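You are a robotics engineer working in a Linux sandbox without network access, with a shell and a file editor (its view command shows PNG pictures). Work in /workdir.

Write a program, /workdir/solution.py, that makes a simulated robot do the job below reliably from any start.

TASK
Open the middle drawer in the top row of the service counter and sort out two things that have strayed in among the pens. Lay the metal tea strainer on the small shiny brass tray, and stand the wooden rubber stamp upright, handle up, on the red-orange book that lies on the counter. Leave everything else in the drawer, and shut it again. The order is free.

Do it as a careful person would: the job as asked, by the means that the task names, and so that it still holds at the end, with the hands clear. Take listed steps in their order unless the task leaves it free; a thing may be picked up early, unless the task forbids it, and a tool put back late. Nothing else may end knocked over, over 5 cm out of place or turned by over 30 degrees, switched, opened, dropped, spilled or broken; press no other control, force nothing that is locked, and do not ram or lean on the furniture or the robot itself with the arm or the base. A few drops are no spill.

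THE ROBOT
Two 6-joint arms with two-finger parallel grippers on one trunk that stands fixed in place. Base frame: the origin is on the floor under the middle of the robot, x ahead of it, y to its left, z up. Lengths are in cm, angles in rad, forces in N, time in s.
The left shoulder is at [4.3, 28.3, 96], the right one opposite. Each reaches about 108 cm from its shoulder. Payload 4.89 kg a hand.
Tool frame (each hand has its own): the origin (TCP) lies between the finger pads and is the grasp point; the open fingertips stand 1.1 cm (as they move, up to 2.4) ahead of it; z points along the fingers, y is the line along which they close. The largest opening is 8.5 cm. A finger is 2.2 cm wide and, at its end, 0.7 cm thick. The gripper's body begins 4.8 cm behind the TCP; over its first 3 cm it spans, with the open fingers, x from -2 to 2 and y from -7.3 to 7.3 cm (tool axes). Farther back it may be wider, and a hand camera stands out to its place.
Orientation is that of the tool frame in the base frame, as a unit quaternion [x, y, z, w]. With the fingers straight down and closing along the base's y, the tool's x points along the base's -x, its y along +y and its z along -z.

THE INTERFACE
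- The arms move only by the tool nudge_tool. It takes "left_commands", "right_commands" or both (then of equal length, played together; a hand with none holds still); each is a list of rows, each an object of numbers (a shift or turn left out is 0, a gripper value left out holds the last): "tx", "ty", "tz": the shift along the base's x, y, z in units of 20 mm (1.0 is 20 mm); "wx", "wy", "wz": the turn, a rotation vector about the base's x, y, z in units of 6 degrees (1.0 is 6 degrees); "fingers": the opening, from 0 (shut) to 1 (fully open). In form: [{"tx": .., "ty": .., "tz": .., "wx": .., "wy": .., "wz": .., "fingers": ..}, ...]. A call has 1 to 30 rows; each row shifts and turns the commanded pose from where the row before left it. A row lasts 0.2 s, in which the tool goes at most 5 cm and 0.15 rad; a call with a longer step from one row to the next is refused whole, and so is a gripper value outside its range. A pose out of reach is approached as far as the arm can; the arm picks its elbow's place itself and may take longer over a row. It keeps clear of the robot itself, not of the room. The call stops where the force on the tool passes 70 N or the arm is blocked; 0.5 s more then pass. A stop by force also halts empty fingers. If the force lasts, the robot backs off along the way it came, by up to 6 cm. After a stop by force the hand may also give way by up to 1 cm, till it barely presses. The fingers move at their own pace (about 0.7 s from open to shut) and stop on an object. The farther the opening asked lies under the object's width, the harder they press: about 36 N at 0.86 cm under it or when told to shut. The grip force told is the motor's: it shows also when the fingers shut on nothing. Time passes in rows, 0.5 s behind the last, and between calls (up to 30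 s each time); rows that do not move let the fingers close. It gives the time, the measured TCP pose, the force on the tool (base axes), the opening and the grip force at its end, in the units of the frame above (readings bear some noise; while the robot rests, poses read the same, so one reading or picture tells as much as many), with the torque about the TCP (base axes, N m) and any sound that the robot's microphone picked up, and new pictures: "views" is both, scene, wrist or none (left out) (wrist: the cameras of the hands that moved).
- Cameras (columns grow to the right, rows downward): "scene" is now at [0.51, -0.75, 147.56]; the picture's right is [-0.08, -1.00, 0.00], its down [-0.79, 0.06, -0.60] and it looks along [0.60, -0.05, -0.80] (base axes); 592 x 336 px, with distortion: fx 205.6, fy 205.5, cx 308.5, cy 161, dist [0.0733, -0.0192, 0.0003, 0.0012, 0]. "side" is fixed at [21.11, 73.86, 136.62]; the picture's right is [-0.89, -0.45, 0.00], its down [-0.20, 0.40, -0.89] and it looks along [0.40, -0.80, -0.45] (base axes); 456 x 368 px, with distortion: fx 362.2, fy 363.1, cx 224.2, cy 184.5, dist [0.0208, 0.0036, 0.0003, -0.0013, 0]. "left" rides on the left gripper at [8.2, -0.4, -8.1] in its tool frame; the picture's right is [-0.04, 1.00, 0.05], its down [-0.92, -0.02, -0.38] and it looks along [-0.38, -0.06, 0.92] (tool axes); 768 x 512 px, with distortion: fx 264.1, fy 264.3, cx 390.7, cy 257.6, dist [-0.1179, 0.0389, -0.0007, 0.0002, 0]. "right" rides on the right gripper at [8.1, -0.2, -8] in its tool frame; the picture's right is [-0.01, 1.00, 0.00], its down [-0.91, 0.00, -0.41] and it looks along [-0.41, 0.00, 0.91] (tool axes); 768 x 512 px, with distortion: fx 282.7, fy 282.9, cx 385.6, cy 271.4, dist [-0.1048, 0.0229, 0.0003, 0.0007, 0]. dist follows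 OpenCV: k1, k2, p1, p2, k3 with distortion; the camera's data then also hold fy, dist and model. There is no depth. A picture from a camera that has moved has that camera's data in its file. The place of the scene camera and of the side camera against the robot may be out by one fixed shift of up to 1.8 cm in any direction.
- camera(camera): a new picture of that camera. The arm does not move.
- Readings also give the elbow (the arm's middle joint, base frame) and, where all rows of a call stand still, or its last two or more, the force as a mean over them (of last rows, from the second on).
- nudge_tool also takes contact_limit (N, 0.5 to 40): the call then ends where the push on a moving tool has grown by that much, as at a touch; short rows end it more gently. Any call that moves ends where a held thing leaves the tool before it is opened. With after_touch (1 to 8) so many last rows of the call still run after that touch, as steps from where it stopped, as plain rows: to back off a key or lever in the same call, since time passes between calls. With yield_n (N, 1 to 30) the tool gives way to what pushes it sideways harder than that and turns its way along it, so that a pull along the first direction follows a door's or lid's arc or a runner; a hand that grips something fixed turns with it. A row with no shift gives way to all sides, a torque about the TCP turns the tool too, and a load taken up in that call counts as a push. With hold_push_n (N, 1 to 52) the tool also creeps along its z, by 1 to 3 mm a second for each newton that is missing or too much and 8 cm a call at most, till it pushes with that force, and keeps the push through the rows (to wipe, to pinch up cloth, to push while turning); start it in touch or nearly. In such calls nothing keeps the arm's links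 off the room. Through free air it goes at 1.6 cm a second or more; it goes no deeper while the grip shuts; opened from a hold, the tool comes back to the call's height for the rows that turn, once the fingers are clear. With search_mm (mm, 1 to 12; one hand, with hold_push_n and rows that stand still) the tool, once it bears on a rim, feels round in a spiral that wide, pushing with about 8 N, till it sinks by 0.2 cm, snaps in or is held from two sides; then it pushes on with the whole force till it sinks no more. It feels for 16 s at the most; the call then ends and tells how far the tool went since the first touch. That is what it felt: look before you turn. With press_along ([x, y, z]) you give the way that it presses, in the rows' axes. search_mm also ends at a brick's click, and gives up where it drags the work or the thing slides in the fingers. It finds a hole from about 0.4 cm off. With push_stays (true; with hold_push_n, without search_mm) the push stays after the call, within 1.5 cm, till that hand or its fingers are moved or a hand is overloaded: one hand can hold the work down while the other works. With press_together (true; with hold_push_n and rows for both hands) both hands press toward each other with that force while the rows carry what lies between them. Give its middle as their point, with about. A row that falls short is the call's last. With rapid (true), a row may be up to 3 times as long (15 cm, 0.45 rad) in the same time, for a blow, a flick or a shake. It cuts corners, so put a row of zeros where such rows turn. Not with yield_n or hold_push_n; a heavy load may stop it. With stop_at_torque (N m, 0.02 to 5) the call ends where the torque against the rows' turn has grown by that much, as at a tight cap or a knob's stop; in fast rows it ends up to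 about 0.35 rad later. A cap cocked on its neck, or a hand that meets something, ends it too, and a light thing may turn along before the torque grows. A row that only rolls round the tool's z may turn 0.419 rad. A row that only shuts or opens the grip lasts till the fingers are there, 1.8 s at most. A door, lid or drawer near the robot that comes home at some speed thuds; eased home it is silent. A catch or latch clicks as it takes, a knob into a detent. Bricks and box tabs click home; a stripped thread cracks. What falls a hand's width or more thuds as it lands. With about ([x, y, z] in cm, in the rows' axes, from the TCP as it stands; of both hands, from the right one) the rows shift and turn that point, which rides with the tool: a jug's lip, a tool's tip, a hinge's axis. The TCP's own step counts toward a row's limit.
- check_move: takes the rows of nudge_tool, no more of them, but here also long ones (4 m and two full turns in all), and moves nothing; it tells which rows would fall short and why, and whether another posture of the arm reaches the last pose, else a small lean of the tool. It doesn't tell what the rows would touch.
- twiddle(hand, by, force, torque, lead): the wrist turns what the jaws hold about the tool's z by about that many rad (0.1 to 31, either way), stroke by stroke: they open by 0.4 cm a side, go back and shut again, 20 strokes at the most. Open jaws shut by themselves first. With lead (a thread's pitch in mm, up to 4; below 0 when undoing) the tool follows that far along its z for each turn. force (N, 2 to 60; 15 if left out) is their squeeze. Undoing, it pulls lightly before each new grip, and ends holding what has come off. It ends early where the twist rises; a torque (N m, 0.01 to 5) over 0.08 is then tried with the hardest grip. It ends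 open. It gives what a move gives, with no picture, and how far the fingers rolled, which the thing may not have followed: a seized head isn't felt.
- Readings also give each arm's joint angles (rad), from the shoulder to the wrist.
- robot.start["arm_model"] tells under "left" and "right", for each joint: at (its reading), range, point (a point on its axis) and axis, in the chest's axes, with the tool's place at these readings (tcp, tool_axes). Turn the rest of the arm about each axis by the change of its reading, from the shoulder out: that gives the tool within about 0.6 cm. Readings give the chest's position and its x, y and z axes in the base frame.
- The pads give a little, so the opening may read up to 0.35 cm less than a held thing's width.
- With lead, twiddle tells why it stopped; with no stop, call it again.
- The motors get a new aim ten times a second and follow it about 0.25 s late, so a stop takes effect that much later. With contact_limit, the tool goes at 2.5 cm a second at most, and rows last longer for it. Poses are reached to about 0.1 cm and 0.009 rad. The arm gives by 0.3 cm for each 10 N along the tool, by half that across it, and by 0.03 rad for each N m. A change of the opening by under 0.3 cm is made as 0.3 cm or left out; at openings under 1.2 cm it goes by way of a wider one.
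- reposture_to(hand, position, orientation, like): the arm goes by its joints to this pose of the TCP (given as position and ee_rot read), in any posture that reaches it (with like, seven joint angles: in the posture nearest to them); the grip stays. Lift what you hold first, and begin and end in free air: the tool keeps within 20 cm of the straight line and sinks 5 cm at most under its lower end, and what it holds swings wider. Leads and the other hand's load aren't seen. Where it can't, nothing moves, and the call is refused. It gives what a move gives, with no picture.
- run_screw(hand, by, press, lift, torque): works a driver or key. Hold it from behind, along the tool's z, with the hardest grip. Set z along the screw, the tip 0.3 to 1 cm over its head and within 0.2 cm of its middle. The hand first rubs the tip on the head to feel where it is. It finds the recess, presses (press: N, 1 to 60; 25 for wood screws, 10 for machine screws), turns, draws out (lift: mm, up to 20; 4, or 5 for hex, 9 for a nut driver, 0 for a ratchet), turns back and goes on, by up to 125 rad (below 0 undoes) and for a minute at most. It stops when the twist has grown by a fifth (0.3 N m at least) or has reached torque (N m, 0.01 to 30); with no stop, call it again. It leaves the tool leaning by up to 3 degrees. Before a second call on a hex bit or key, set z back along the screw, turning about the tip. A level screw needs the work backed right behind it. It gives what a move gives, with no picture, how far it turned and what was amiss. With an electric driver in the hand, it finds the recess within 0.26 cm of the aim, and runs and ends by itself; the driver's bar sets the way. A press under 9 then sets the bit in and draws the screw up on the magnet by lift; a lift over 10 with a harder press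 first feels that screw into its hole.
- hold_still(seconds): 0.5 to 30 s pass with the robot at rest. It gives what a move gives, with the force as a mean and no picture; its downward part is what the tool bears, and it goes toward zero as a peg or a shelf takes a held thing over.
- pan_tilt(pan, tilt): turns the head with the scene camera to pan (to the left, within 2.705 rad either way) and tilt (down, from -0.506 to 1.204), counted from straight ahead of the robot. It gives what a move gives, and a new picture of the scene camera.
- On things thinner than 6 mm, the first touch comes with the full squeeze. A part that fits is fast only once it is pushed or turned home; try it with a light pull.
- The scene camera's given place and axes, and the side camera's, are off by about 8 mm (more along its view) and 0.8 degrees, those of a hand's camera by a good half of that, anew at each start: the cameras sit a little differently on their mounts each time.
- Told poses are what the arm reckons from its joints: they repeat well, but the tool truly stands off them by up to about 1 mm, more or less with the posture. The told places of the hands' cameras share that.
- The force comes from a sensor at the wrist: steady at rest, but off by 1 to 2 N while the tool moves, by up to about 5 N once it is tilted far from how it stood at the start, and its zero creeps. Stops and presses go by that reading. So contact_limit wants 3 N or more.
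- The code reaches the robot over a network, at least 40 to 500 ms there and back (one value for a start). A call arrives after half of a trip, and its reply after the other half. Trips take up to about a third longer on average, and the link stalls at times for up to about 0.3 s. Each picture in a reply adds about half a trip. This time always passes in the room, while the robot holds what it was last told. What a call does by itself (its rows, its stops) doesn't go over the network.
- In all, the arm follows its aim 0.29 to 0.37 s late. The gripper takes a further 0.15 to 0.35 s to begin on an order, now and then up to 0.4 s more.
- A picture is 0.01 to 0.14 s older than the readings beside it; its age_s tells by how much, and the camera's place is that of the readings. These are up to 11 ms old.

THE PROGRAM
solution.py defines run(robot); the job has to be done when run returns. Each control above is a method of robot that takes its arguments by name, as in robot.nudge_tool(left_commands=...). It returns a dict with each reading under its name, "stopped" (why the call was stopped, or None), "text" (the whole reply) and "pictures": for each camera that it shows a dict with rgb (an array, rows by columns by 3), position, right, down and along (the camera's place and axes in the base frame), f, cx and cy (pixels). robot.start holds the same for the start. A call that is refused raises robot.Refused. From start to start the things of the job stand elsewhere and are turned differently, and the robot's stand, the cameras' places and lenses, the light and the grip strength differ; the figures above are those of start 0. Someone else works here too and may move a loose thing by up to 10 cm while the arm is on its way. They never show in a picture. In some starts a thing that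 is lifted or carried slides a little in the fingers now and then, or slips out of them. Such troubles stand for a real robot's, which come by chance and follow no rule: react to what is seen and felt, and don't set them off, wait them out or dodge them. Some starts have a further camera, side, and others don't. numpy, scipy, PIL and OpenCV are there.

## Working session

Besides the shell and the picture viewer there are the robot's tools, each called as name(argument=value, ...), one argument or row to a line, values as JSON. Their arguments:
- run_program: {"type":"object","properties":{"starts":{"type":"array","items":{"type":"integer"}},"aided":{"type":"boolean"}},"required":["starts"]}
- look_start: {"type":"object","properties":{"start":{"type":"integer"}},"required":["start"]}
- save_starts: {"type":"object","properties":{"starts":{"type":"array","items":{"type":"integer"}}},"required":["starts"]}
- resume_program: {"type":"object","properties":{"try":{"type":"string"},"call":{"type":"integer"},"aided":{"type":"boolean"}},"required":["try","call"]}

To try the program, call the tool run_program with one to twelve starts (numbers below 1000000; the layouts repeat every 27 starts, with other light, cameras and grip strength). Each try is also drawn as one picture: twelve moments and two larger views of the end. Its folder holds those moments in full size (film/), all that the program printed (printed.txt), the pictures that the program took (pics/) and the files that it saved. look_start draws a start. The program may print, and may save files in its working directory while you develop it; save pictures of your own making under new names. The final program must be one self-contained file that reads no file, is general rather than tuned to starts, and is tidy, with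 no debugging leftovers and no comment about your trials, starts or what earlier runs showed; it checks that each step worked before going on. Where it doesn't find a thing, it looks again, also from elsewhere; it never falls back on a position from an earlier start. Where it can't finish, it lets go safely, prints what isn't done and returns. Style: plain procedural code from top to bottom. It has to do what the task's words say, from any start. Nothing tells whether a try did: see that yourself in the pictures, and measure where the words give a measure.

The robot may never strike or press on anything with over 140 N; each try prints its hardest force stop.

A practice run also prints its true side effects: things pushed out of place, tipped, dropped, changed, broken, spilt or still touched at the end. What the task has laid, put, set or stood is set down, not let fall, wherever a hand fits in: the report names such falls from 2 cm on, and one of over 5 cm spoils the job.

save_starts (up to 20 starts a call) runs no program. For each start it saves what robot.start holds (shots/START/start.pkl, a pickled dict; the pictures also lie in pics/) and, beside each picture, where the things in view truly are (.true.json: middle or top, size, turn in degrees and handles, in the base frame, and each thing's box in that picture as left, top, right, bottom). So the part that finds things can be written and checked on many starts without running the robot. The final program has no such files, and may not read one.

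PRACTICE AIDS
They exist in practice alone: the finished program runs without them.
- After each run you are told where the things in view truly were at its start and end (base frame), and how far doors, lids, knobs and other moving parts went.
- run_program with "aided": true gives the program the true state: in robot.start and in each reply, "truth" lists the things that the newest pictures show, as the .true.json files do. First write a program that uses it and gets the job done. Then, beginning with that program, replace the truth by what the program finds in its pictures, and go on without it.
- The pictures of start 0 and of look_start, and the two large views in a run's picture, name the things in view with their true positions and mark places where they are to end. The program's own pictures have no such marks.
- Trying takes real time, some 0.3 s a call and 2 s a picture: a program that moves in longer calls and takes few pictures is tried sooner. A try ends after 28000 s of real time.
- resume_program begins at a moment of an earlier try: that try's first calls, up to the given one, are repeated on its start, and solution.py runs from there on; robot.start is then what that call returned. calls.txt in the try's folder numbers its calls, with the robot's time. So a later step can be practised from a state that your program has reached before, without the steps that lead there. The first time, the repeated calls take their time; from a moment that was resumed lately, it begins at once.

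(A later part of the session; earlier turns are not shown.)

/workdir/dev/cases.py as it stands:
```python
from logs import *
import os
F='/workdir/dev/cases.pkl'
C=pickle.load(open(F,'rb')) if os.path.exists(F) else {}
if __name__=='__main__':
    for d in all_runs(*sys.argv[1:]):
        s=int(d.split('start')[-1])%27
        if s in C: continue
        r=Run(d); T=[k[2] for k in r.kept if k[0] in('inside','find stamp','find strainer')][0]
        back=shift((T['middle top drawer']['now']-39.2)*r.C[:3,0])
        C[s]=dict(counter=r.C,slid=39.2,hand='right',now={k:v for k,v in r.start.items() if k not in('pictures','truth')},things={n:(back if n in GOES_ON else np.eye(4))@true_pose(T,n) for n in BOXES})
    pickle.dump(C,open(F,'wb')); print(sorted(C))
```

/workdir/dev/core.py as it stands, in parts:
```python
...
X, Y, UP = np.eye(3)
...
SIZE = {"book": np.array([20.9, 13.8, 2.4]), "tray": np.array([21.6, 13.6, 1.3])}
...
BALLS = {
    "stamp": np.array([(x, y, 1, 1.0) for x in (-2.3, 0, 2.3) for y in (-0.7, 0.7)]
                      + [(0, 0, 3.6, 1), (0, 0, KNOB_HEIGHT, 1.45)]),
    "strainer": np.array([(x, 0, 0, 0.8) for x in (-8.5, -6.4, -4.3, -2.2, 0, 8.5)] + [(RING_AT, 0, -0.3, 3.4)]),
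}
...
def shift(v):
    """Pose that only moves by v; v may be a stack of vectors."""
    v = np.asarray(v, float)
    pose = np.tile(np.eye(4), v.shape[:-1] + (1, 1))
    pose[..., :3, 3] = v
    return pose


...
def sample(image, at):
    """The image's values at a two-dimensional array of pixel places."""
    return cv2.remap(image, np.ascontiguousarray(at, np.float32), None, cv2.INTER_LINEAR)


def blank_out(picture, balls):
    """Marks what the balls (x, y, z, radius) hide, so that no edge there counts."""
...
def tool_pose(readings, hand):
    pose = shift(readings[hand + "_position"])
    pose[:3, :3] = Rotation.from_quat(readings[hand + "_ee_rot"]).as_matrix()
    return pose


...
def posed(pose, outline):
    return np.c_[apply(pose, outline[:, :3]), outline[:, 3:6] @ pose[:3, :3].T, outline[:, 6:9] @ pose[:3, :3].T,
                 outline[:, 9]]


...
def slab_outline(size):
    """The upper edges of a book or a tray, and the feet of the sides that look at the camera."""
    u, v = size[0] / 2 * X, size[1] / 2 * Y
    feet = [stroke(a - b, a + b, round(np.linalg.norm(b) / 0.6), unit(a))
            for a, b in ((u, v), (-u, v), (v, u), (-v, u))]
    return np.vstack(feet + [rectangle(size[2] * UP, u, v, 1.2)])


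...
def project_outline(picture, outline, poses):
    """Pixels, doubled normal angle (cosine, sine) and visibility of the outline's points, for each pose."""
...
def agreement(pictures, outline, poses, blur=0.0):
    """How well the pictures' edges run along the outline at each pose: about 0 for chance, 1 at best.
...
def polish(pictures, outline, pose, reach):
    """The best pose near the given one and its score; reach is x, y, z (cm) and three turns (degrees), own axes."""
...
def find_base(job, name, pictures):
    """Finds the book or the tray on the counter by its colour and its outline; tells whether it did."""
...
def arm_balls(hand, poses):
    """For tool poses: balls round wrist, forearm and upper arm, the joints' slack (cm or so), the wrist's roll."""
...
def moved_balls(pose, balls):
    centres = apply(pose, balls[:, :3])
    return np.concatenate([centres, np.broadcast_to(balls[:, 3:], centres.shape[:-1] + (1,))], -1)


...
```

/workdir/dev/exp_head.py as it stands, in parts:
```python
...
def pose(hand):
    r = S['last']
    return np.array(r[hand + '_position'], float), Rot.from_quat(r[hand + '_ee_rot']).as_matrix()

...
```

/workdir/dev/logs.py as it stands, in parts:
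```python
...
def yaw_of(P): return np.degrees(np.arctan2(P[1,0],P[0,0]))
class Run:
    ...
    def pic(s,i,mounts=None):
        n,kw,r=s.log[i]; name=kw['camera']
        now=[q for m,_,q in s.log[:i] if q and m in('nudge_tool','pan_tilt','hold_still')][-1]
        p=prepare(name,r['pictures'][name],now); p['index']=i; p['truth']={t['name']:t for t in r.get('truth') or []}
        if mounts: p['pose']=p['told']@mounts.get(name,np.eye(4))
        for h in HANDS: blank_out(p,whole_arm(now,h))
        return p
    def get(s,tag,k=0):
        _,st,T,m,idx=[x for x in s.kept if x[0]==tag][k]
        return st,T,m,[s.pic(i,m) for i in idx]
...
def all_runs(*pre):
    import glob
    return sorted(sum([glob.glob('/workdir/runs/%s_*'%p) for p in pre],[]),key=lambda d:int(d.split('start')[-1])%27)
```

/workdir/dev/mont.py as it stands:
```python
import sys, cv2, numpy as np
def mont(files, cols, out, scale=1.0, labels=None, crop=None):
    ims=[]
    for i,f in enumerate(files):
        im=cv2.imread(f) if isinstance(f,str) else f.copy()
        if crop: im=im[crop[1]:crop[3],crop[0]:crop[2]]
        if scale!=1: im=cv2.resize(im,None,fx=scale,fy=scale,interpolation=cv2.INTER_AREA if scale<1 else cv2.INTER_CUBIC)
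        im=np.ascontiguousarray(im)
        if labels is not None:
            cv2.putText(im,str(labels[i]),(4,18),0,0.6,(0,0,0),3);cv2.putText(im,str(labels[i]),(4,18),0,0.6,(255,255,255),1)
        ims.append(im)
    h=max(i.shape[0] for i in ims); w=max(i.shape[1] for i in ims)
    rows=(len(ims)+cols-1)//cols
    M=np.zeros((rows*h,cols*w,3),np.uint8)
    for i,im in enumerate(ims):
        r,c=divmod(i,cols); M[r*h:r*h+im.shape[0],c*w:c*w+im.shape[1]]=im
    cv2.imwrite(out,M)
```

```bash
cd /workdir && sed -n 880,1275p solution.py
```

```text
        return False
    if glide(job, hand, grip, 0.6, contact_limit=8) and 0.5 < set_opening(job, hand, 0) < 1.8:
        give = shift((where(job, hand) - grip)[:3, 3])
        way = max(goal, 1.5) - job["slid"]
        poses = give @ hold(job, job["slid"] + way * ramp(abs(way) / 1.2), how)
        if follow(job, hand, poses, grip) and goal == 0:
            follow(job, hand, give @ hold(job, np.arange(1.3, -0.8, -0.2), how), poses[-1], contact_limit=16)
        slids = np.arange(0, TRAVEL + 1, 0.1)
        misses = (give @ hold(job, slids, how) - where(job, hand))[:, :3, 3]
        job["slid"] = slids[np.argmin(np.linalg.norm(misses, axis=1))]
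    set_opening(job, hand, 2.8)
    glide(job, hand, where(job, hand) @ shift(-4 * UP), 1.2)
    return abs(job["slid"] - goal) < 1


def slide_drawer(job, goal):
    """Slides the drawer to the goal: by its handle, and by its side where the handle is too near the robot."""
    failed = []
    for _ in range(7):
        if job["slid"] < 18 and not look_at_handle(job):
            return False
        if abs(job["slid"] - goal) < (1.5 if goal else 0.7):
            return True
        options = [option for option in slide_options(job, goal) if option[:3] not in failed]
        if not options:
            break
        if not slide_once(job, *options[0]):
            failed.append(options[0][:3])
    return False


# ---------------------------------------------------------------- looking for the stamp and the strainer

def rests(name):
    """The ways in which a thing lies on a level surface, the likeliest first."""
    if name == "stamp":
        return [np.eye(4), shift([0, 3, 1.55]) @ turn(91.5 * X), shift([-2, 0, 3.6]) @ turn(112 * Y)]
    return [shift(2.45 * UP) @ turn(-13.7 * Y), shift(0.25 * UP) @ turn(180 * X)]


def outline_of(name, rest):
    return stamp_outline(rest) if name == "stamp" else strainer_outline(rest)


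def look_over(job, centre, askew=0, load=None):
    """Pictures from four sides of a point in the counter's frame; from farther aside if a load is in the way."""
    aside = 9 if load is None else 17
    pictures = []
    for x, y, lean in ((-8, aside, 0), (6, aside, 14), (6, -aside, 14), (-8, -aside, 0)):
        viewpoints = [viewpoint(job["counter"], centre + (x, y, 0), 31 + more, askew, lean + extra)
                      for extra in (0, 10, -10, 20, -20, 30) for more in (0, 8)]
        pictures += look(job, busy_first(job) if load is None else [job["hand"]], viewpoints, load)
    return pictures


def counter_centres():
    return [np.array([17.0, y, 0]) for y in (0, -32, 32)]


def locate_base(job, name, load=None):
    """Looks for the book or the tray: first where it was last known to be, then over the rest of the counter."""
    centres = counter_centres()
    if name in job["things"]:
        centres.insert(0, inside(job["counter"], job["things"][name][:3, 3]) * (0.8, 1, 0))
    return any(find_base(job, name, look_over(job, centre, 0, load)) for centre in centres)


def surface_spots(job, centre):
    """A grid of points on the drawer's floor, or round the centre on whatever is uppermost on the counter."""
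    if centre[2] < 0:
        front, back, half = DRAWER_INSIDE
        return grid(np.arange(front + 1, back - 1, 0.7) - job["slid"], np.arange(1 - half, half - 1, 0.7), [centre[2]])
    offsets = np.arange(-20, 20, 0.7)
    spots = centre + grid(offsets, offsets, [0]).reshape(-1, 3)
    for base, size in SIZE.items():
        over = np.abs(inside(job["things"][base], apply(job["counter"], spots))) < size / 2
        spots[over[:, 0] & over[:, 1], 2] = TOP[base]
    return spots[spots[:, 0] > 0]


def fit_thing(job, name, pictures, centre):
    """The likeliest pose of the stamp or the strainer near the centre, however it lies, and the evidence for it."""
    poses = spun(job["counter"], surface_spots(job, centre), np.arange(0, 360, 15 if name == "stamp" else 8))
    earlier = job["album"]["left"] + job["album"]["right"] if centre[2] == 0 else []
    fits = []
    for rank, rest in enumerate(rests(name)):
        outline = outline_of(name, rest)
        level, score = search(pictures, outline, poses, 0.7, earlier)
        fits.append((level @ rest, score))
        if score > SURE[name]:
            break
        tilted = polish(pictures, outline, level, (0.7, 0.7, 1, 10, 10, 4))[0]
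        fits.append((tilted @ rest, evidence(pictures, outline, tilted, earlier) - 0.05 - 0.02 * rank))
    return best_fit(fits)


def locate(job, name):
    """Looks for a thing: first where it was last known to be, then over the rest of drawer and counter."""
    views = [(np.array([depth - job["slid"], 0, DRAWER_FLOOR]), askew)
             for depth, askew in ((20, 0), (29, 25), (13, -15))]
    if name in job["things"]:
        x, y, z = inside(job["counter"], job["things"][name][:3, 3])
        if z > -SLAB:
            views[:0] = [(np.array([np.clip(x, 10, 24) - nearer, y, 0]), askew) for nearer, askew in ((0, 0), (5, 25))]
    fits = [(None, LIKELY[name])]
    for centre, askew in views + [(centre, -15) for centre in counter_centres()]:
        pictures = look_over(job, centre, askew)
        if len(pictures) < 2:
            continue
        if centre[2] < 0:
            for other in GOES_ON.keys() - job["things"].keys() - {name}:
                job["things"][other] = fit_thing(job, other, pictures, centre)[0]
        elif centre is views[0][0]:
            find_base(job, GOES_ON[name], pictures)
        fits.append(fit_thing(job, name, pictures, centre))
        if fits[-1][1] > SURE[name]:
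            break
    pose = best_fit(fits)[0]
    if pose is not None:
        job["things"][name] = pose
    return pose is not None


def still_there(job, name, hand, misses):
    """Whether the hand's camera shows the thing where it is thought to be, both lengthwise and crosswise.

    The more often a fresh look was needed before (misses), the less is asked of this one, which may be a poor view.
    """
    pose, pictures = job["things"][name], [take_picture(job, hand)]
    lie = shift(-pose[:3, 3]) @ pose
    outline = posed(lie, slab_outline(SIZE[name])) if name in SIZE else outline_of(name, lie)
    place = polish(pictures, outline, shift(pose[:3, 3]), (0.4, 0.4, 0, 0, 0, 2))[0]
    lengthwise = np.abs(outline[:, 3:6] @ lie[:3, 0]) > 0.7
    score = min(agreement(pictures, outline[part], place[None])[0] for part in (lengthwise, ~lengthwise))
    if score > STILL[name] and name in GOES_ON:
        job["things"][name] = place @ lie
    return score >= STILL[name] * (1 - misses / 3)


# ---------------------------------------------------------------- choosing how to take a thing and where to put it

def stamp_holds(tips, leans):
    """By the knob; a stamp that has fallen over also with the fingertips only, or by an end of its block."""
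    holds = [(KNOB_HEIGHT * UP, np.arange(0, 180, 15), [0], leans, 2.7, 5.2, 1.8, 0)]
    for depth in (0.6, 0.9):
        holds.append((KNOB_HEIGHT * UP, (80, 90, 100), tips, leans, 2.7, 4.4, depth, 8 - 4 * depth))
    for end in (1, -1):
        holds.append(((2.2 * end, 0, 1), [90 + 90 * end], (-90, 90), leans[leans >= 0], 1.95, 3.6, 0.5, 0))
    return holds


def strainer_holds(tips, leans):
    """By the handle or across the ring, also upside down; close to a wall by a pinch of the rim."""
    round_ring = np.arange(-45, 46, 15)
    holds = [(-0.9 * X, [0], tips, leans, 1.6, 3.8, 1.2, 0), (-3 * X, [0], tips, leans, 1.6, 3.8, 0.9, 0.6),
             (RING_AT * X, round_ring, tips, leans, 6.4, 8.5, 1.8, 0.8)]
    for up in (0.7, 1.1):
        holds.append(((RING_AT, 0, -up), round_ring, [180], leans, 6.1, 8.5, 0.5, 2 * up))
    for yaw in (-130, -50, 50, 130):
        rim = RING_AT * X + apply(turn(yaw * UP), (RING_RADIUS - 0.3) * Y)
        holds.append((rim, [yaw], tips, leans[np.abs(leans) < 35], 0.65, 2.4, 0.8, 2.5))
    return holds


def grips(name):
    """Where a thing can be held: tool poses in its frame, its width there, the opening to come with, and costs.

    A hold names the spot; the tool's turns about the thing's z, its tips sideways and its leans between the
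    fingers; the width; the opening; how far the fingertips reach past the spot; and a cost.
    """
    holds = stamp_holds if name == "stamp" else strainer_holds
    for spot, *angles, width, opening, depth, cost in holds((-20, -10, 0, 10, 20), np.arange(-120, 121, 10)):
        yaw, tip, lean, roll = grid(*angles, (0, 180)).reshape(-1, 4).T
        poses = shift(spot) @ turn(np.outer(yaw, UP)) @ turn(np.outer(tip, X)) @ pointing(0, lean, roll)
        askew = np.abs(np.sin(np.radians(tip)))
        yield poses @ shift((depth - pad_advance(width)) * UP), width, opening, cost + 4 * askew


def pose_costs(space, hand, poses, width, opening):
    """How awkward it is to close or open the fingers at each pose and to come and go; infinite if it can't be done."""
    shape = np.vstack([hand_balls(opening), hand_balls(width)[hand_balls(width)[:, 2] > 0]])
    costs = np.full(len(poses), np.inf)
    good = (np.abs(poses[:, 2, 1]) < 0.4) & (poses[:, 2, 2] < 0.01)
    for back in (0, 4, APPROACH):
        good[good] = clearance(space, hand, poses[good] @ shift(-back * UP), shape) > 0.35
    roomy = clearance(space, hand, poses[good], shape[shape[:, 2] < -1.5])
    slack = arm_balls(hand, poses[good])[1]
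    costs[good] = 3 * (1 + poses[good, 2, 2]) + np.maximum(2.2 - roomy, 0) ** 2 + 0.3 * np.maximum(3 - slack, 0)
    return costs


def places(job, name, pose):
    """Poses in which the thing, now at this pose, may end on its base, and their costs."""
    if name == "stamp":
        spots, yaws, rest = grid((-5, -2.5, 0, 2.5, 5), (-2.5, 0, 2.5), [0]), np.arange(0, 360, 15), np.eye(4)
    else:
        spots, yaws = grid([0], (-1.5, 0, 1.5), [0]), np.add.outer((0, 180), (0, -10, 10, -20, 20)).ravel()
        rest = rests(name)[int(pose[2, 2] < 0)]
    base = job["things"][GOES_ON[name]] @ shift(TOP[GOES_ON[name]] * UP)
    poses = spun(base, spots, yaws)
    askew = np.abs(poses[:, :3, 0] @ base[:3, 1]) * (name == "strainer")
    return poses @ rest, 0.5 * np.linalg.norm(poses[:, :3, 3] - base[:3, 3], axis=1) + askew


def stopovers(job, name):
    """Poses at the counter's front in which a thing can be set down for a better grip, and their costs.

    A stamp that can't be stood up at once is best laid with its foot toward the robot.
    """
    spots = spun(job["counter"], grid((9, 15), np.arange(-40, 41, 10), [0]), np.arange(0, 360, 30))
    usual, fallen = rests(name)[:2]
    poses = np.concatenate([spots @ rest for rest in (usual, fallen, fallen @ turn(180 * UP))])
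    around = moved_balls(poses, np.array([[0, 0, 3, 10.0]]))
    crowded = -np.minimum(np.min([box_gaps(around, job["things"][base], BOXES[base]) for base in SIZE], 0), 0)
    awkward = (poses[:, 2, 2] < 0.5) * (25 - 15 * poses[:, :3, 2] @ job["counter"][:3, 0])
    return poses, 20 + 0.05 * np.linalg.norm(poses[:, :2, 3], axis=1) + crowded + awkward


def set_downs(job, name, hand, pose, grip):
    """Costs and tool poses for setting down the thing that is gripped at this pose, the best first."""
    for poses, costs in (places(job, name, pose), stopovers(job, name)):
        tools = poses @ grip["pose"]
        costs += pose_costs(alone(room(job, hand, (name,))), hand, tools, grip["width"], grip["opening"])
        _, slack, rolls = arm_balls(hand, shift(HOVER * UP) @ tools)
        costs += np.where(slack > 0, 0.2 * np.abs(rolls - arm_balls(hand, (pose @ grip["pose"])[None])[2]), np.inf)
        if np.isfinite(costs).any():
            break
    return [(costs[i], tools[i]) for i in np.argsort(costs)[:6] if np.isfinite(costs[i])]


def lifted(tool):
    return shift(2 * UP) @ tool @ shift(-3 * UP)


def load_of(name, grip):
    return moved_balls(np.linalg.inv(grip["pose"]), BALLS[name])


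def plan_move(job, name, failed):
    """The best hand and grip with which the thing can be both taken and put on its base, or None."""
    pose = job["things"][name]
    takes, plans = [], []
    for hand, (poses, width, opening, costs) in itertools.product(HANDS, grips(name)):
        space, tools = alone(room(job, hand, (name,))), pose @ poses
        costs = costs + pose_costs(space, hand, tools, width, opening) + 0.2 * (hand != job["hand"])
        costs[clearance(space, hand, lifted(tools), hand_balls(width)) < 0.5] = np.inf
        for old_hand, old in failed:
            costs += 1.5 * (old_hand == hand) * (np.abs(poses - old["pose"]).max((1, 2)) < 0.5)
        takes += [(cost, hand, {"pose": own, "width": width, "opening": opening})
                  for cost, own in zip(costs, poses) if np.isfinite(cost)]
    for cost, hand, grip in sorted(takes, key=lambda take: take[0]):
        if sum(plan[0] < cost + 0.5 for plan in plans) > 8 or len(plans) > 250:
            break
        plans += [(cost + more, hand, grip, tool) for more, tool in set_downs(job, name, hand, pose, grip)[:1]]
    for cost, hand, grip, tool in sorted(plans, key=lambda plan: plan[0])[:12]:
        shape = np.vstack([hand_balls(grip["width"]), load_of(name, grip)])
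        space = alone(room(job, hand, (name,)))
        if plan_route(job, hand, lifted(pose @ grip["pose"]), shift(HOVER * UP) @ tool, shape, space) is not None:
            return hand, grip
    return None


# ---------------------------------------------------------------- putting a thing away

def holding(job, hand):
    """Whether something keeps the fingers apart, after they have had time to shut."""
    if job["now"]["stopped"]:
        job["now"] = job["robot"].hold_still(seconds=0.8)
    return job["now"][hand + "_width"] > 0.12


def let_go(job, hand, grip):
    set_opening(job, hand, grip["opening"])
    glide(job, hand, where(job, hand) @ shift(-APPROACH * UP), 1.2)


def pick_up(job, name, hand, grip, misses):
    """Closes in on the thing, checking on the way that it is still there, and lifts it; tells whether it is held."""
    if not take_over(job, hand):
        return False
    set_opening(job, hand, grip["opening"])
    ready = job["things"][name] @ grip["pose"] @ shift(-APPROACH * UP)
    if not travel(job, hand, ready):
        return False
    for back in (3.5, 0):
        if not (still_there(job, name, hand, misses)
                and glide(job, hand, job["things"][name] @ grip["pose"] @ shift(-back * UP), 0.5, contact_limit=5)):
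            glide(job, hand, ready, 1.2)
            return False
    if abs(set_opening(job, hand, 0) - grip["width"]) > 0.5:
        let_go(job, hand, grip)
        return False
    glide(job, hand, lifted(where(job, hand)), 0.8)
    return True


def lower(job, hand, tool):
    """Lowers the held thing toward the tool pose until it is felt to touch down, however it has slid in the fingers."""
    glide(job, hand, shift(1.5 * UP) @ tool, 0.5, contact_limit=4)
    glide(job, hand, shift(-3 * UP) @ tool, 0.2, contact_limit=4)


def carry(job, name, hand, grip, origin):
    """Brings the held thing over its place and sees that its base is there; gives the set-down pose, or None."""
    base, load = GOES_ON[name], load_of(name, grip)
    confirmed = False
    for _ in range(4):
        tools = [tool for _, tool in set_downs(job, name, hand, origin, grip)]
        tool = next((t for t in tools if holding(job, hand) and travel(job, hand, shift(HOVER * UP) @ t, load)), None)
        if tool is None or confirmed or still_there(job, base, hand, 0):
            return tool
        before = job["things"][base]
        seen_from_higher = travel(job, hand, shift(3 * HOVER * UP) @ tool, load) and still_there(job, base, hand, 0)
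        if not (seen_from_higher or locate_base(job, base, load)):
            return None
        confirmed = np.linalg.norm((job["things"][base] - before)[:3, 3]) < 1
    return None


def put_down(job, name, hand, grip):
    """Sets the held thing on its base, or failing that back where it was. Notes where it will have ended."""
    origin = job["things"].pop(name)
    tool = carry(job, name, hand, grip, origin)
    if tool is None and holding(job, hand):
        tool = origin @ grip["pose"]
        travel(job, hand, lifted(tool), load_of(name, grip))
    if holding(job, hand):
        lower(job, hand, tool)
    pose = where(job, hand) @ np.linalg.inv(grip["pose"])
    if holding(job, hand):
        let_go(job, hand, grip)
    else:
        print(f"The {name} slipped out of the fingers.")
        x, _, z = inside(job["counter"], pose[:3, 3])
        pose = shift((DRAWER_FLOOR * (x < 0) - z) * UP) @ pose
    job["things"][name] = pose


def is_put_away(job, name):
    base = GOES_ON[name]
    pose = np.linalg.inv(job["things"][base]) @ job["things"][name]
    within = (np.abs(apply(pose, BALLS[name][:, :3])) < SIZE[base] / 2)[:, :2].all()
    return within and (name != "stamp" or pose[2, 2] > 0.97)


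def put_away(job, name):
    """Moves the thing to its base until the pictures show it there; tells whether they do."""
    failed = []
    found = locate(job, name)
    for _ in range(8):
        if not found or is_put_away(job, name):
            break
        plan = plan_move(job, name, failed)
        if plan is None:
            break
        if pick_up(job, name, *plan, len(failed)):
            put_down(job, name, *plan)
        else:
            failed.append(plan)
        found = locate(job, name)
    return found and is_put_away(job, name)


# ---------------------------------------------------------------- the job

def work(job, done):
    """Does the steps in turn and notes of each whether it is seen to be done."""
    if not (survey(job) and measure_counter(job)):
        print("The counter wasn't found.")
        return
    for base in SIZE:
        if not (find_base(job, base, job["album"]["left"] + job["album"]["right"]) or locate_base(job, base)):
            print(f"The {base} wasn't found.")
            return
    if slide_drawer(job, TRAVEL) or job["slid"] > 20:
        for count, name in enumerate(list(GOES_ON) * 2):
            done[name] = put_away(job, name)
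            if count > 1 and done["stamp"] and done["strainer"]:
                break
    job["things"] = {name: pose for name, pose in job["things"].items() if pose[2, 3] > job["counter"][2, 3] - SLAB}
    done["drawer"] = slide_drawer(job, 0)
    for hand in busy_first(job):
        park(job, hand)


def run(robot):
    job = {"robot": robot, "now": robot.start, "hand": "right", "counter": None, "slid": 8.0, "things": {},
           "mounts": {}, "album": {hand: [] for hand in HANDS}}
    steps = {"stamp": "standing the stamp on the book", "strainer": "laying the strainer on the tray",
             "drawer": "shutting the drawer"}
    done = dict.fromkeys(steps, False)
    work(job, done)
    undone = [steps[name] for name in steps if not done[name]]
    print("Not done: " + ", ".join(undone) + "." if undone else "All done.")
```

```bash
cd /workdir && cat dev/build.py dev/edit.py; ls dev dev/parts
```

```text
import glob,sys,re
src=''.join(open(f).read() for f in sorted(glob.glob('/workdir/dev/parts/*.py'))).rstrip()+'\n'
open('/workdir/dev/core.py','w').write(src)
if len(sys.argv)>1:
    if sys.argv[1]!='final': src+='\n\n'+''.join(open('/workdir/dev/'+a+'.py').read() for a in sys.argv[1:])
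    else: src=re.sub(r'^ *(note|keep)\(.*\n','',src,flags=re.M)
    open('/workdir/solution.py','w').write(src)
import glob
def sub(a,b):
    hits=[f for f in glob.glob('/workdir/dev/parts/*.py') if a in open(f).read()]
    assert len(hits)==1,(hits,a)
    s=open(hits[0]).read(); assert s.count(a)==1,('many',a); open(hits[0],'w').write(s.replace(a,b))
def fn(name,new):
    """replace (or delete, if new is empty) a top-level function"""
    import re
    for f in glob.glob('/workdir/dev/parts/*.py'):
        s=open(f).read(); m=re.search(r'^def '+name+r'\(.*?(?=^def |^# ---|\Z)',s,re.S|re.M)
        if m:
            open(f,'w').write(s[:m.start()]+(new.strip('\n')+'\n\n\n' if new.strip() else '')+s[m.end():]); return
    raise KeyError(name)
dev:
allpics.py
ba.py
base_checks.pkl
brief.sh
build.py
cases.pkl
cases.py
core.py
debug.py
e1.py
e2.py
e3.py
e4.py
e5.py
edit.py
end15.png
end22.png
endcheck.py
exp_head.py
fp0.pkl
fp1.pkl
geo.py
hook.py
logs.py
m0.png
m1.png
m2.png
mock.py
mont.py
notes.sh
o0.txt
o1.txt
parts
parts_v12
parts_v14
rimhook.py
solution_v15.py
solution_v21.py
sum.py
t1.py
t10.py
t11.py
t12.py
t13.py
t14.py
t15.py
t16.py
t17.py
t18.py
t19.py
t2.py
t20.py
t21.py
t22.py
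t23.py
t24.py
t25.py
t26.py
t27.py
t28.py
t29.py
t3.py
t30.py
t31.py
t32.py
t33.py
t34.py
t35.py
t4.py
t5.py
t5b.py
t6.py
t7.py
t8.py
t9.py

dev/parts:
10_head.py
20_pictures.py
30_outlines.py
40_counter.py
50_body.py
55_room.py
60_survey.py
70_drawer.py
75_things.py
80_move.py
90_run.py
```

```bash
cd /workdir && cat dev/debug.py dev/logs.py; grep -n "note(\|keep(" dev/parts/*.py | cut -c1-220; cat dev/t35.py; ls runs | cut -c1-3 | uniq -c
```

```text
import os as _os, pickle as _pk, time as _time, traceback as _tb
_T = {}
_STATE = {'n': 0}
_run = run
np.set_printoptions(precision=2, suppress=True, linewidth=200)


def _true_counter():
    D = _STATE.get('D0')
    if not D:
        return None
    h, c = np.array(D['handles'][0]), np.array(D['centre'])
    a = unit((c - h) * [1, 1, 0])
    C = shift(h + a * (D['now'] + 3.6) + 15.7 * UP)
    C[:3, :3] = np.array([a, np.cross(UP, a), UP]).T
    return C


def _fmt(v):
    if isinstance(v, np.ndarray) and v.shape == (4, 4):
        return '<%s yaw %.1f tilt %.1f>' % (v[:3, 3], np.degrees(np.arctan2(v[1, 0], v[0, 0])), np.degrees(np.arccos(np.clip(v[2, 2], -1, 1))))
    if isinstance(v, (float, np.floating)):
        return '%.2f' % v
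    if isinstance(v, (list, tuple)):
        return '(' + ' '.join(map(_fmt, v)) + ')'
    return str(v)


def note(tag, *a):
    extra = ''
    if tag in ('survey', 'counter') and _true_counter() is not None:
        extra = ' ERR ' + _fmt(np.linalg.inv(_true_counter()) @ a[0])
    if tag == 'handle' and 'middle top drawer' in _T:
        extra = ' ERR %s' % (a[0][:3, 3] - _T['middle top drawer']['handles'][0])
    for k, n in (('stamp', 'rubber stamp'), ('strainer', 'tea strainer'), ('book', 'book'), ('tray', 'brass tray')):
        if tag.split()[-1] == k and n in _T:
            extra = ' TRUE %s %s %s' % (_T[n].get('centre', _T[n].get('top')), _T[n]['yaw'], _T[n].get('tilt'))
    print('NOTE', _STATE['n'], tag, *map(_fmt, a), extra)


def keep(tag, job, pictures):
    _STATE['kept'].append((tag, {k: job[k] if k != 'things' else dict(job[k]) for k in ('counter', 'slid', 'things')}, dict(_T), dict(job['mounts']), [p['index'] for p in pictures]))


_take = take_picture


def take_picture(job, name):
    p = _take(job, name)
    p['index'] = len(_STATE['log']) - 1
    return p


class _Spy:
    def __init__(s, r):
        s.r = r; s.Refused = r.Refused
        s.start = s.take(r.start)
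        _STATE['D0'] = _T.get('middle top drawer')

    def take(s, r):
        for t in r.get('truth') or []:
            _T[t['name']] = t
        return {k: v for k, v in r.items() if k != 'truth'}

    def __getattr__(s, name):
        def call(**kw):
            try:
                r = getattr(s.r, name)(**kw)
            except s.r.Refused as e:
                _STATE['n'] += 1
                print('REFUSED', name, e)
                _STATE['log'].append((name, kw, None))
                raise
            _STATE['n'] += 1
            _STATE['log'].append((name, kw, r if name == 'camera' else {k: v for k, v in r.items() if k != 'pictures'}))
            if name == 'nudge_tool':
                h = 'left' if 'left_commands' in kw else 'right'
                odd = [l for l in r['text'].split('\n') if not l.startswith(('left_', 'right_', 'chest', 'head', 'time_s')) and 'joints allow' not in l]
                print('  call', _STATE['n'], r['time_s'], h, len(kw[h + '_commands']), r[h + '_position'], 'F', r[h + '_force'], 'w', r[h + '_width'], '|'.join(odd)[:160])
            elif name == 'check_move':
                if 'fall short' in r['text']:
                    print('  CHECK', _STATE['n'], r['text'][r['text'].find('('):][:120])
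            else:
                print('  call', _STATE['n'], name, kw)
            return s.take(r)
        return call


def run(robot):
    _STATE.update(log=[], kept=[], n=0)
    t = _time.process_time()
    try:
        _run(_Spy(robot))
    except Exception:
        print('CRASH', _tb.format_exc())
    print('cpu', round(_time.process_time() - t, 1))
    if not _os.environ.get('OFFLINE'):
        _pk.dump((robot.start, _STATE['log'], _STATE['kept']), open('log.pkl', 'wb'))
        print(' ' * 2500)
import sys,pickle; sys.path.insert(0,'/workdir/dev')
import core
from core import *
from mont import mont
core.note=lambda *a:None; core.keep=lambda *a:None
np.set_printoptions(precision=2,suppress=True,linewidth=200)
def true_counter(D):
    h,c=np.array(D['handles'][0]),np.array(D['centre']); a=unit((c-h)*[1,1,0])
    C=shift(h+a*(D['now']+3.6)+15.7*UP); C[:3,:3]=np.array([a,np.cross(UP,a),UP]).T
    return C
def yaw_of(P): return np.degrees(np.arctan2(P[1,0],P[0,0]))
class Run:
    def __init__(s,d):
        s.d=d; s.start,s.log,s.kept=pickle.load(open((d if '/' in d else '/workdir/runs/'+d)+'/log.pkl','rb'))
        Ds=[t for r in [s.start]+[r for _,_,r in s.log if r] for t in r.get('truth') or [] if t['name']=='middle top drawer']
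        if Ds:
            a,b=min(Ds,key=lambda D:D['now']),max(Ds,key=lambda D:D['now'])
            s.C=true_counter(a)
            if b['now']-a['now']>20:
                v=unit((np.array(a['centre'])-b['handles'][0])*[1,1,0]); s.C[:3,:3]=np.array([v,np.cross(UP,v),UP]).T
    def pic(s,i,mounts=None):
        n,kw,r=s.log[i]; name=kw['camera']
        now=[q for m,_,q in s.log[:i] if q and m in('nudge_tool','pan_tilt','hold_still')][-1]
        p=prepare(name,r['pictures'][name],now); p['index']=i; p['truth']={t['name']:t for t in r.get('truth') or []}
        if mounts: p['pose']=p['told']@mounts.get(name,np.eye(4))
        for h in HANDS: blank_out(p,whole_arm(now,h))
        return p
    def get(s,tag,k=0):
        _,st,T,m,idx=[x for x in s.kept if x[0]==tag][k]
        return st,T,m,[s.pic(i,m) for i in idx]
def draw(p,outline,pose,im=None,col=(0,255,0),S=2):
    if im is None: im=cv2.resize(p['rgb'][...,::-1],None,fx=S,fy=S,interpolation=cv2.INTER_CUBIC)
    at,_,_,sh=project_outline(p,outline,pose[None])
    for q in at[0][sh[0]]:
        if abs(q).max()<5000: cv2.circle(im,tuple(np.round(((q+.5)*S-.5)*4).astype(int).tolist()),4,col,-1,cv2.LINE_AA,2)
    return im
def crop(p,im,point,r,S=2):
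    c=((pixels(p,point)+.5)*S).astype(int); c=np.clip(c,0,[im.shape[1],im.shape[0]])
    im=cv2.copyMakeBorder(im,r,r,r,r,cv2.BORDER_CONSTANT); return im[c[1]:c[1]+2*r,c[0]:c[0]+2*r]
def true_pose(T,name):
    t=T[{'stamp':'rubber stamp','strainer':'tea strainer','book':'book','tray':'brass tray'}[name]]
    if name=='tray':
        c=np.array(t['centre'])-.7*UP if 'centre' in t else np.array(t['top'])-.4*UP
        return shift(c)@turn(t['yaw']*UP)
    if name=='book': return shift([*t['centre'][:2],t['foot_top_z'][0]])@turn((t['yaw']+90)*UP)
    if name=='stamp': return shift([*t['centre'][:2],t['foot_top_z'][0]])@turn(t['yaw']*UP)
    return shift(t['centre'])@turn(t['yaw']*UP)@turn(-13.7*Y)
def all_runs(*pre):
    import glob
    return sorted(sum([glob.glob('/workdir/runs/%s_*'%p) for p in pre],[]),key=lambda d:int(d.split('start')[-1])%27)
dev/parts/40_counter.py:69:    note("found " + name, pose, score)
dev/parts/55_room.py:199:        note("no route", hand, stops is None, goal)
dev/parts/60_survey.py:24:        note("survey", counter, front, ends)
dev/parts/60_survey.py:42:    note("counter", job["counter"], score)
dev/parts/60_survey.py:43:    keep("counter", job, pictures)
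dev/parts/70_drawer.py:8:    note("handle", pose, score)
dev/parts/70_drawer.py:9:    keep("handle", job, pictures)
dev/parts/70_drawer.py:90:        note("options", [(o[0], o[1].__name__, o[2], o[3]) for o in options[:3]])
dev/parts/75_things.py:63:    note("fit " + name, *best_fit(fits), [f[1] for f in fits])
dev/parts/75_things.py:64:    keep("find " + name, job, pictures)
dev/parts/75_things.py:106:    note("still " + name, place @ lie, score)
dev/parts/75_things.py:107:    keep("still " + name, job, pictures)
dev/parts/80_move.py:120:            note("plan", name, hand, cost, grip["width"], pose @ grip["pose"], tool, len(takes), len(plans))
dev/parts/80_move.py:122:    note("no plan", name, len(takes), len(plans))
from cases import *
rng=np.random.default_rng(3); last=[]
core.note=lambda *a:last.append(a)
for name in ["strainer"]:
  out=[]
  for s,j in sorted(C.items()):
    res=[]
    for k in range(5):
        E=shift(rng.uniform(-1,1,3)*[.5,.5,1.2])
        job=dict(j,counter=E@j['counter'],things={n:E@p for n,p in j['things'].items()},hand=HANDS[k%2])
        less=rng.uniform(0,1.3); job['slid']-=less
        for n in GOES_ON: job['things'][n]=shift(less*j['counter'][:3,0])@job['things'][n]
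        if name=='strainer': job['things']['stamp']=job['things']['book']@shift(2.4*UP)
        P=job['things'][name]
        job['things'][name]=shift(P[:3,3]+rng.uniform(-.6,.6,3)*[1,1,0])@turn(rng.uniform(-4,4)*UP)@shift(-P[:3,3])@P
        p=plan_move(job,name,[]); a=last[-1]; res.append((a[-2],float(a[3]) if p else 99))
    res=np.array(res); out.append('%d:%d/%.1f'%(s,res[:,0].min(),res[:,1].max()))
  print(name,*out,flush=True)
      1 003
      4 004
      1 005
      1 006
      6 009
     12 010
      6 011
     11 012
     12 013
      8 014
     12 015
     12 016
     12 017
     12 018
      4 019
      6 020
     12 021
     12 022
```

```bash
cd /workdir && cp -r dev/parts dev/parts_v21 && python3 dev/build.py debug && echo built
```

```text
built
```

run_program(
  starts=[2716],
  aided=true,
)

```text
start 2716: the program ran to its end; ended at 342 s after 231 calls; force stops 0; side effects: none; picture: runs/023_start2716/film.png
truly, at the start (base frame, cm): middle top drawer middle [82.2, 1.6, 61.9], slid to 0.0 (shut 0.0, open 40.0); book middle [87.7, 20.5, 85.9], turned -99.0 degrees; brass tray top [90.6, -3.2, 85.2], turned -48.0 degrees; cover of slow sundays middle [87.7, 20.3, 87.2], turned to -0.0 degrees (shut 0.0, open 178.0)
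truly, at the end (base frame, cm): middle top drawer middle [82.2, 1.6, 61.9], slid to 0.0 (shut 0.0, open 40.0); rubber stamp middle [87.6, 20.4, 91.3], turned -41.0 degrees; book middle [87.7, 20.5, 85.9], turned -103.0 degrees; tea strainer middle [90.5, -2.5, 87.5], turned 131.0 degrees; brass tray top [90.6, -3.2, 85.2], turned -48.0 degrees
truly, parts that move: middle top drawer slides from 0 (shut) to 400 (open) mm: 0 at the start, 0 to 391.8 on the way, 0 at the end; cover of slow sundays turns from 0 (shut) to 178 (open) degrees: -0 at the start, -0 to -0 on the way, -0 at the end; towel warmer switch turns from 0 (shut) to 44 (open) degrees: 0 at the start, 0 to 0 on the way, 0 at the end; middle second drawer slides from 0 (shut) to 400 (open) mm: 0 at the start, 0 to 0 on the way, 0 at the end; right top drawer slides from 0 (shut) to 400 (open) mm: 61.3 at the start, 61.3 to 61.3 on the way, 61.3 at the end; towel warmer door turns from 0 (shut) to 110 (open) degrees: 0 at the start, 0 to 0 on the way, 0 at the end; lamp button slides from 0 (shut) to 2 (open) mm: -0 at the start, -0 to -0 on the way, -0 at the end; ink pad lid turns from 0 (shut) to 120 (open) degrees: -0 at the start, -0 to -0 on the way, -0 at the end
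```

```bash
cd /workdir && python3 dev/build.py final && md5sum solution.py && grep -a "NOTE.*\(tray\|book\)" runs/023_start2716/printed.txt | cut -c1-200; for r in 013 014 018 019 020; do grep -ac "NOTE.*found" runs/${r}_*/printed.txt | tr '\n' ' ' | sed 's/runs.//g; s/.printed.txt//g'; echo; done
```

```text
61b52f2e73e65e0921d8c39c87d4e1eb  solution.py
NOTE 36 found book <[87.81 20.56 84.91] yaw 170.4 tilt 0.0> 0.52  TRUE [87.7, 20.5, 85.9] -99.0 90
NOTE 36 found tray <[90.56 -3.12 84.91] yaw 131.8 tilt 0.0> 0.44  TRUE [90.6, -3.2, 85.2] -48.0 None
NOTE 86 still book <[87.71 20.46 84.91] yaw 170.6 tilt 0.0> 0.75  TRUE [87.7, 20.5, 85.9] -99.0 90
NOTE 103 found book <[87.78 20.57 84.91] yaw 170.5 tilt 0.0> 0.60  TRUE [87.7, 20.5, 85.9] -103.0 90
NOTE 129 still tray <[90.54 -3.05 84.91] yaw 131.8 tilt 0.0> 0.29  TRUE [90.6, -3.2, 85.5] -48.0 0
NOTE 132 still tray <[91.06 -3.7  84.91] yaw 130.1 tilt 0.0> 0.13  TRUE [90.6, -3.2, 85.5] -48.0 0
NOTE 162 found tray <[94.31 25.79 84.91] yaw 80.1 tilt 0.0> 0.22  TRUE [90.6, -3.2, 85.5] -48.0 0
NOTE 174 found tray <[90.31 -2.56 84.91] yaw 130.6 tilt 0.0> 0.34  TRUE [90.6, -3.2, 85.5] -48.0 0
NOTE 193 found tray <[90.71 -3.08 84.91] yaw 131.8 tilt 0.0> 0.48  TRUE [90.6, -3.2, 85.5] -48.0 0
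NOTE 205 found book <[87.78 20.55 84.91] yaw 170.4 tilt 0.0> 0.61  TRUE [87.7, 20.5, 85.9] -103.0 90
013_start28:5 013_start29:5 013_start30:5 013_start31:5 013_start32:5 013_start34:6 013_start35:6 013_start39:5 013_start40:5 013_start41:5 013_start43:5 013_start46:5 
014_start1:8 014_start12:9 014_start13:10 014_start2:5 014_start3:6 014_start4:7 014_start5:7 014_start7:10 
018_start1:5 018_start116:6 018_start119:5 018_start120:5 018_start122:5 018_start124:6 018_start128:5 018_start129:5 018_start132:5 018_start133:5 018_start27:5 018_start702518:5 
019_start11:5 019_start119:5 019_start120:5 019_start122:5 
020_start122:8 020_start128:10 020_start21:6 020_start3:8 020_start702518:7 020_start9:9 
```

```bash
cd /workdir/dev && cat > t36.py <<'E'
from logs import *
import os,glob
from multiprocessing import Pool
def load_at(R,idx,name):
    k=[x for x in R.kept if x[0]=='still '+name and x[4][0]<idx]
    if not k: return None
    k=k[-1]
    for n,kw,r in R.log[k[4][0]:idx]:
        if n=='nudge_tool':
            h='left' if 'left_commands' in kw else 'right'
            if kw[h+'_commands'][0].get('fingers')==0:
                return moved_balls(np.linalg.inv(tool_pose(r,h))@k[1]['things'][name],BALLS[name])
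def score(p,name,pose):
    lie=shift(-pose[:3,3])@pose; outline=posed(lie,slab_outline(SIZE[name]))
    place=polish([p],outline,shift(pose[:3,3]),(0.4,0.4,0,0,0,2))[0]
    lw=np.abs(outline[:,3:6]@lie[:3,0])>0.7
    return min(agreement([p],outline[q],place[None])[0] for q in (lw,~lw))
def one(d):
    cv2.setNumThreads(1)
    R=Run(d); out=[]; rng=np.random.default_rng(0)
    for tag,st,T,m,idx in R.kept:
        if tag in('still tray','still book'):
            base=tag.split()[1]; name='stamp' if base=='book' else 'strainer'
            L=load_at(R,idx[0],name)
            if L is None: continue
            P=st['things'][base]
            wrong=[shift(rng.uniform(3,10)*np.array([np.cos(a),np.sin(a),0]))@P for a in rng.uniform(0,6.3,12)]+[P@shift(s*v) for s in(-6,-3,3,6) for v in (X,Y)]
            row=[]
            for mask in (0,1):
                p=R.pic(idx[0],m)
                if mask: blank_out(p,moved_balls(p['tool'],L))
                row+=[score(p,base,P),max(score(p,base,w) for w in wrong)]
            out.append((base,os.path.basename(d),idx[0],*row))
    return out
if __name__=='__main__':
    ds=[d for d in all_runs('013','018','019','020','023') if os.path.exists(d+'/log.pkl')]
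    res=sum(Pool(min(8,os.cpu_count())).map(one,ds),[])
    for b in SIZE:
        a=np.array([r[3:] for r in res if r[0]==b]); print(b,len(a)); print(np.percentile(a,[0,10,50,90,100],axis=0))
        for r in sorted([r for r in res if r[0]==b],key=lambda r:r[3])[:7]: print('  ',r[1],r[2],np.array(r[3:]))
E
time python3 t36.py
cat > t37.py <<'E'
from t36 import *
core.note=lambda *a:print('   ',a[0],a[1][:3,3],round(yaw_of(a[1]),1),round(a[2],2))
R=Run('023_start2716'); st,T,m,_=R.get('still tray')
idx=[i for i,(n,kw,r) in enumerate(R.log) if n=='camera' and 132<i<175]
L=load_at(R,idx[0],'strainer'); ims=[]
for k in range(0,16,4):
    for mask in (0,1):
        ps=[R.pic(i,m) for i in idx[k:k+4]]
        if mask:
            for p in ps: blank_out(p,moved_balls(p['tool'],L))
            if k==0: ims+=[cv2.resize((p['rgb'][...,::-1]*(0.45+0.55*p['free'][...,None])).astype(np.uint8),None,fx=.5,fy=.5) for p in ps]
        print(k,mask,find_base(dict(st,things=dict(st['things'])),'tray',ps))
for k in (0,1):
    p=R.get('still tray',k)[3][0]; blank_out(p,moved_balls(p['tool'],L)); ims.append(cv2.resize((p['rgb'][...,::-1]*(0.45+0.55*p['free'][...,None])).astype(np.uint8),None,fx=.5,fy=.5))
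cv2.imwrite('m0.png',np.vstack([np.hstack(ims[:3]),np.hstack(ims[3:])]))
E
python3 t37.py
```

```text
book 45
[[0.   0.   0.   0.  ]
 [0.26 0.14 0.2  0.16]
 [0.53 0.25 0.59 0.22]
 [0.7  0.43 0.76 0.42]
 [0.75 0.71 0.81 0.71]]
   020_start9 113 [0. 0. 0. 0.]
   020_start9 116 [0. 0. 0. 0.]
   018_start116 77 [0.18 0.3  0.13 0.29]
   020_start9 184 [0.21 0.42 0.06 0.44]
   013_start35 77 [0.24 0.3  0.15 0.35]
   020_start128 115 [0.3  0.14 0.3  0.14]
   019_start119 80 [0.36 0.43 0.29 0.43]
tray 45
[[-0.06  0.1  -0.01  0.01]
 [ 0.16  0.18  0.    0.08]
 [ 0.58  0.26  0.5   0.19]
 [ 0.69  0.45  0.76  0.31]
 [ 0.79  0.73  0.79  0.72]]
   020_start3 178 [-0.06  0.31  0.    0.1 ]
   020_start702518 182 [-0.01  0.42 -0.01  0.47]
   020_start702518 185 [-0.    0.73 -0.    0.72]
   023_start2716 131 [0.13 0.45 0.   0.06]
   018_start124 128 [0.15 0.26 0.   0.16]
   018_start702518 130 [0.18 0.31 0.18 0.36]
   020_start702518 200 [0.2  0.27 0.2  0.32]
0 0 False
    found tray [90.52 -3.05 84.91] 131.1 0.43
0 1 True
4 0 False
    found tray [90.59 -2.93 84.91] 130.6 0.33
4 1 True
    found tray [94.61 20.41 84.91] 167.8 0.14
8 0 False
    found tray [89.88 -2.   84.91] 131.8 0.3
8 1 True
    found tray [90.47 -2.89 84.91] 130.3 0.31
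12 0 True
    found tray [90.41 -2.89 84.91] 130.0 0.43
12 1 True
real	0m18.467s
user	0m29.653s
sys	0m2.145s
```

View /workdir/dev/m0.png

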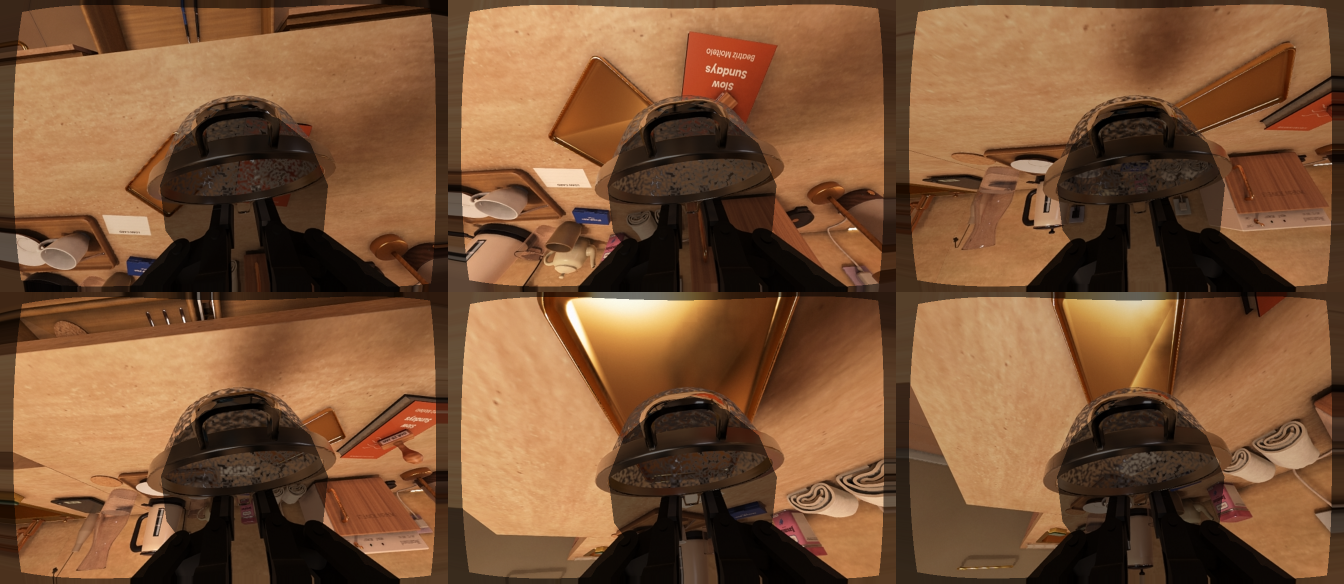

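```bash
cd /workdir/dev && cat > t38.py <<'E'
from t36 import *
V={'hover':(0,0),'up10':(10,0),'back10':(0,10),'up4back10':(4,10),'back15':(0,15),'up5back15':(5,15)}
def one(d):
    R=Run(d); out=[]; last=-9
    for tag,st,T,m,idx in R.kept:
        if tag in('still tray','still book') and idx[0]-last>5:
            last=idx[0]
            base=tag.split()[1]; name='stamp' if base=='book' else 'strainer'
            L=load_at(R,idx[0],name)
            if L is None: continue
            P=st['things'][base]; p=R.pic(idx[0],m); blank_out(p,moved_balls(p['tool'],L))
            if np.linalg.norm((p['tool']-P)[:2,3])>12: continue
            o=slab_outline(SIZE[base]); lw=np.abs(o[:,3])>.7; row=[]; reach=[]
            for up,back in V.values():
                tool=shift(up*UP)@p['tool']@shift(-back*UP)
                q=dict(p,pose=tool@np.linalg.inv(p['tool'])@p['pose'])
                at,_,_,sh=project_outline(q,o,P[None]); f=sample(p['free'],at)[0]*sh[0]
                row.append(min(f[k].sum()/sh[0][k].sum() for k in (lw,~lw))); reach.append(arm_balls(p['name'],tool[None])[1][0]>0)
            out.append((base,os.path.basename(d),row,reach))
    return out
ds=[d for d in all_runs('013','018','019','020','023') if os.path.exists(d+'/log.pkl')]
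res=sum(map(one,ds),[])
print(list(V))
for b in SIZE:
    a=np.array([r[2] for r in res if r[0]==b]); print(b,len(a),'reach',np.mean([r[3] for r in res if r[0]==b],0)); print(np.percentile(a,[0,10,50],axis=0))
    for r in sorted([r for r in res if r[0]==b],key=lambda r:r[2][0])[:6]: print('  ',r[1],np.array(r[2]))
E
python3 t38.py
```

```text
['hover', 'up10', 'back10', 'up4back10', 'back15', 'up5back15']
book 39 reach [1.   0.31 0.62 0.51 0.56 0.38]
[[0.06 0.17 0.11 0.22 0.14 0.25]
 [0.24 0.33 0.4  0.33 0.48 0.4 ]
 [0.67 0.62 0.81 0.79 0.82 0.79]]
   020_start9 [0.06 0.33 0.11 0.33 0.33 0.33]
   013_start35 [0.11 0.33 0.42 0.33 0.69 0.42]
   018_start116 [0.14 0.33 0.17 0.22 0.42 0.25]
   018_start119 [0.21 0.5  0.61 0.44 0.81 0.56]
   019_start119 [0.25 0.5  0.67 0.44 0.83 0.56]
   013_start43 [0.28 0.33 0.86 0.92 0.89 1.  ]
tray 38 reach [1.   0.84 0.92 0.87 0.89 0.68]
[[0.   0.   0.   0.   0.08 0.  ]
 [0.   0.06 0.19 0.09 0.13 0.03]
 [0.5  0.36 0.55 0.61 0.66 0.65]]
   018_start702518 [0.   0.73 0.68 0.82 0.86 0.82]
   020_start122 [0.   0.   0.   0.   0.18 0.  ]
   013_start43 [0.   0.   0.58 0.67 0.64 0.67]
   018_start124 [0.   0.   0.31 0.39 0.31 0.39]
   023_start2716 [0.   0.   0.5  0.58 0.5  0.64]
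   020_start702518 [0.05 0.68 0.68 0.86 0.86 0.77]
```

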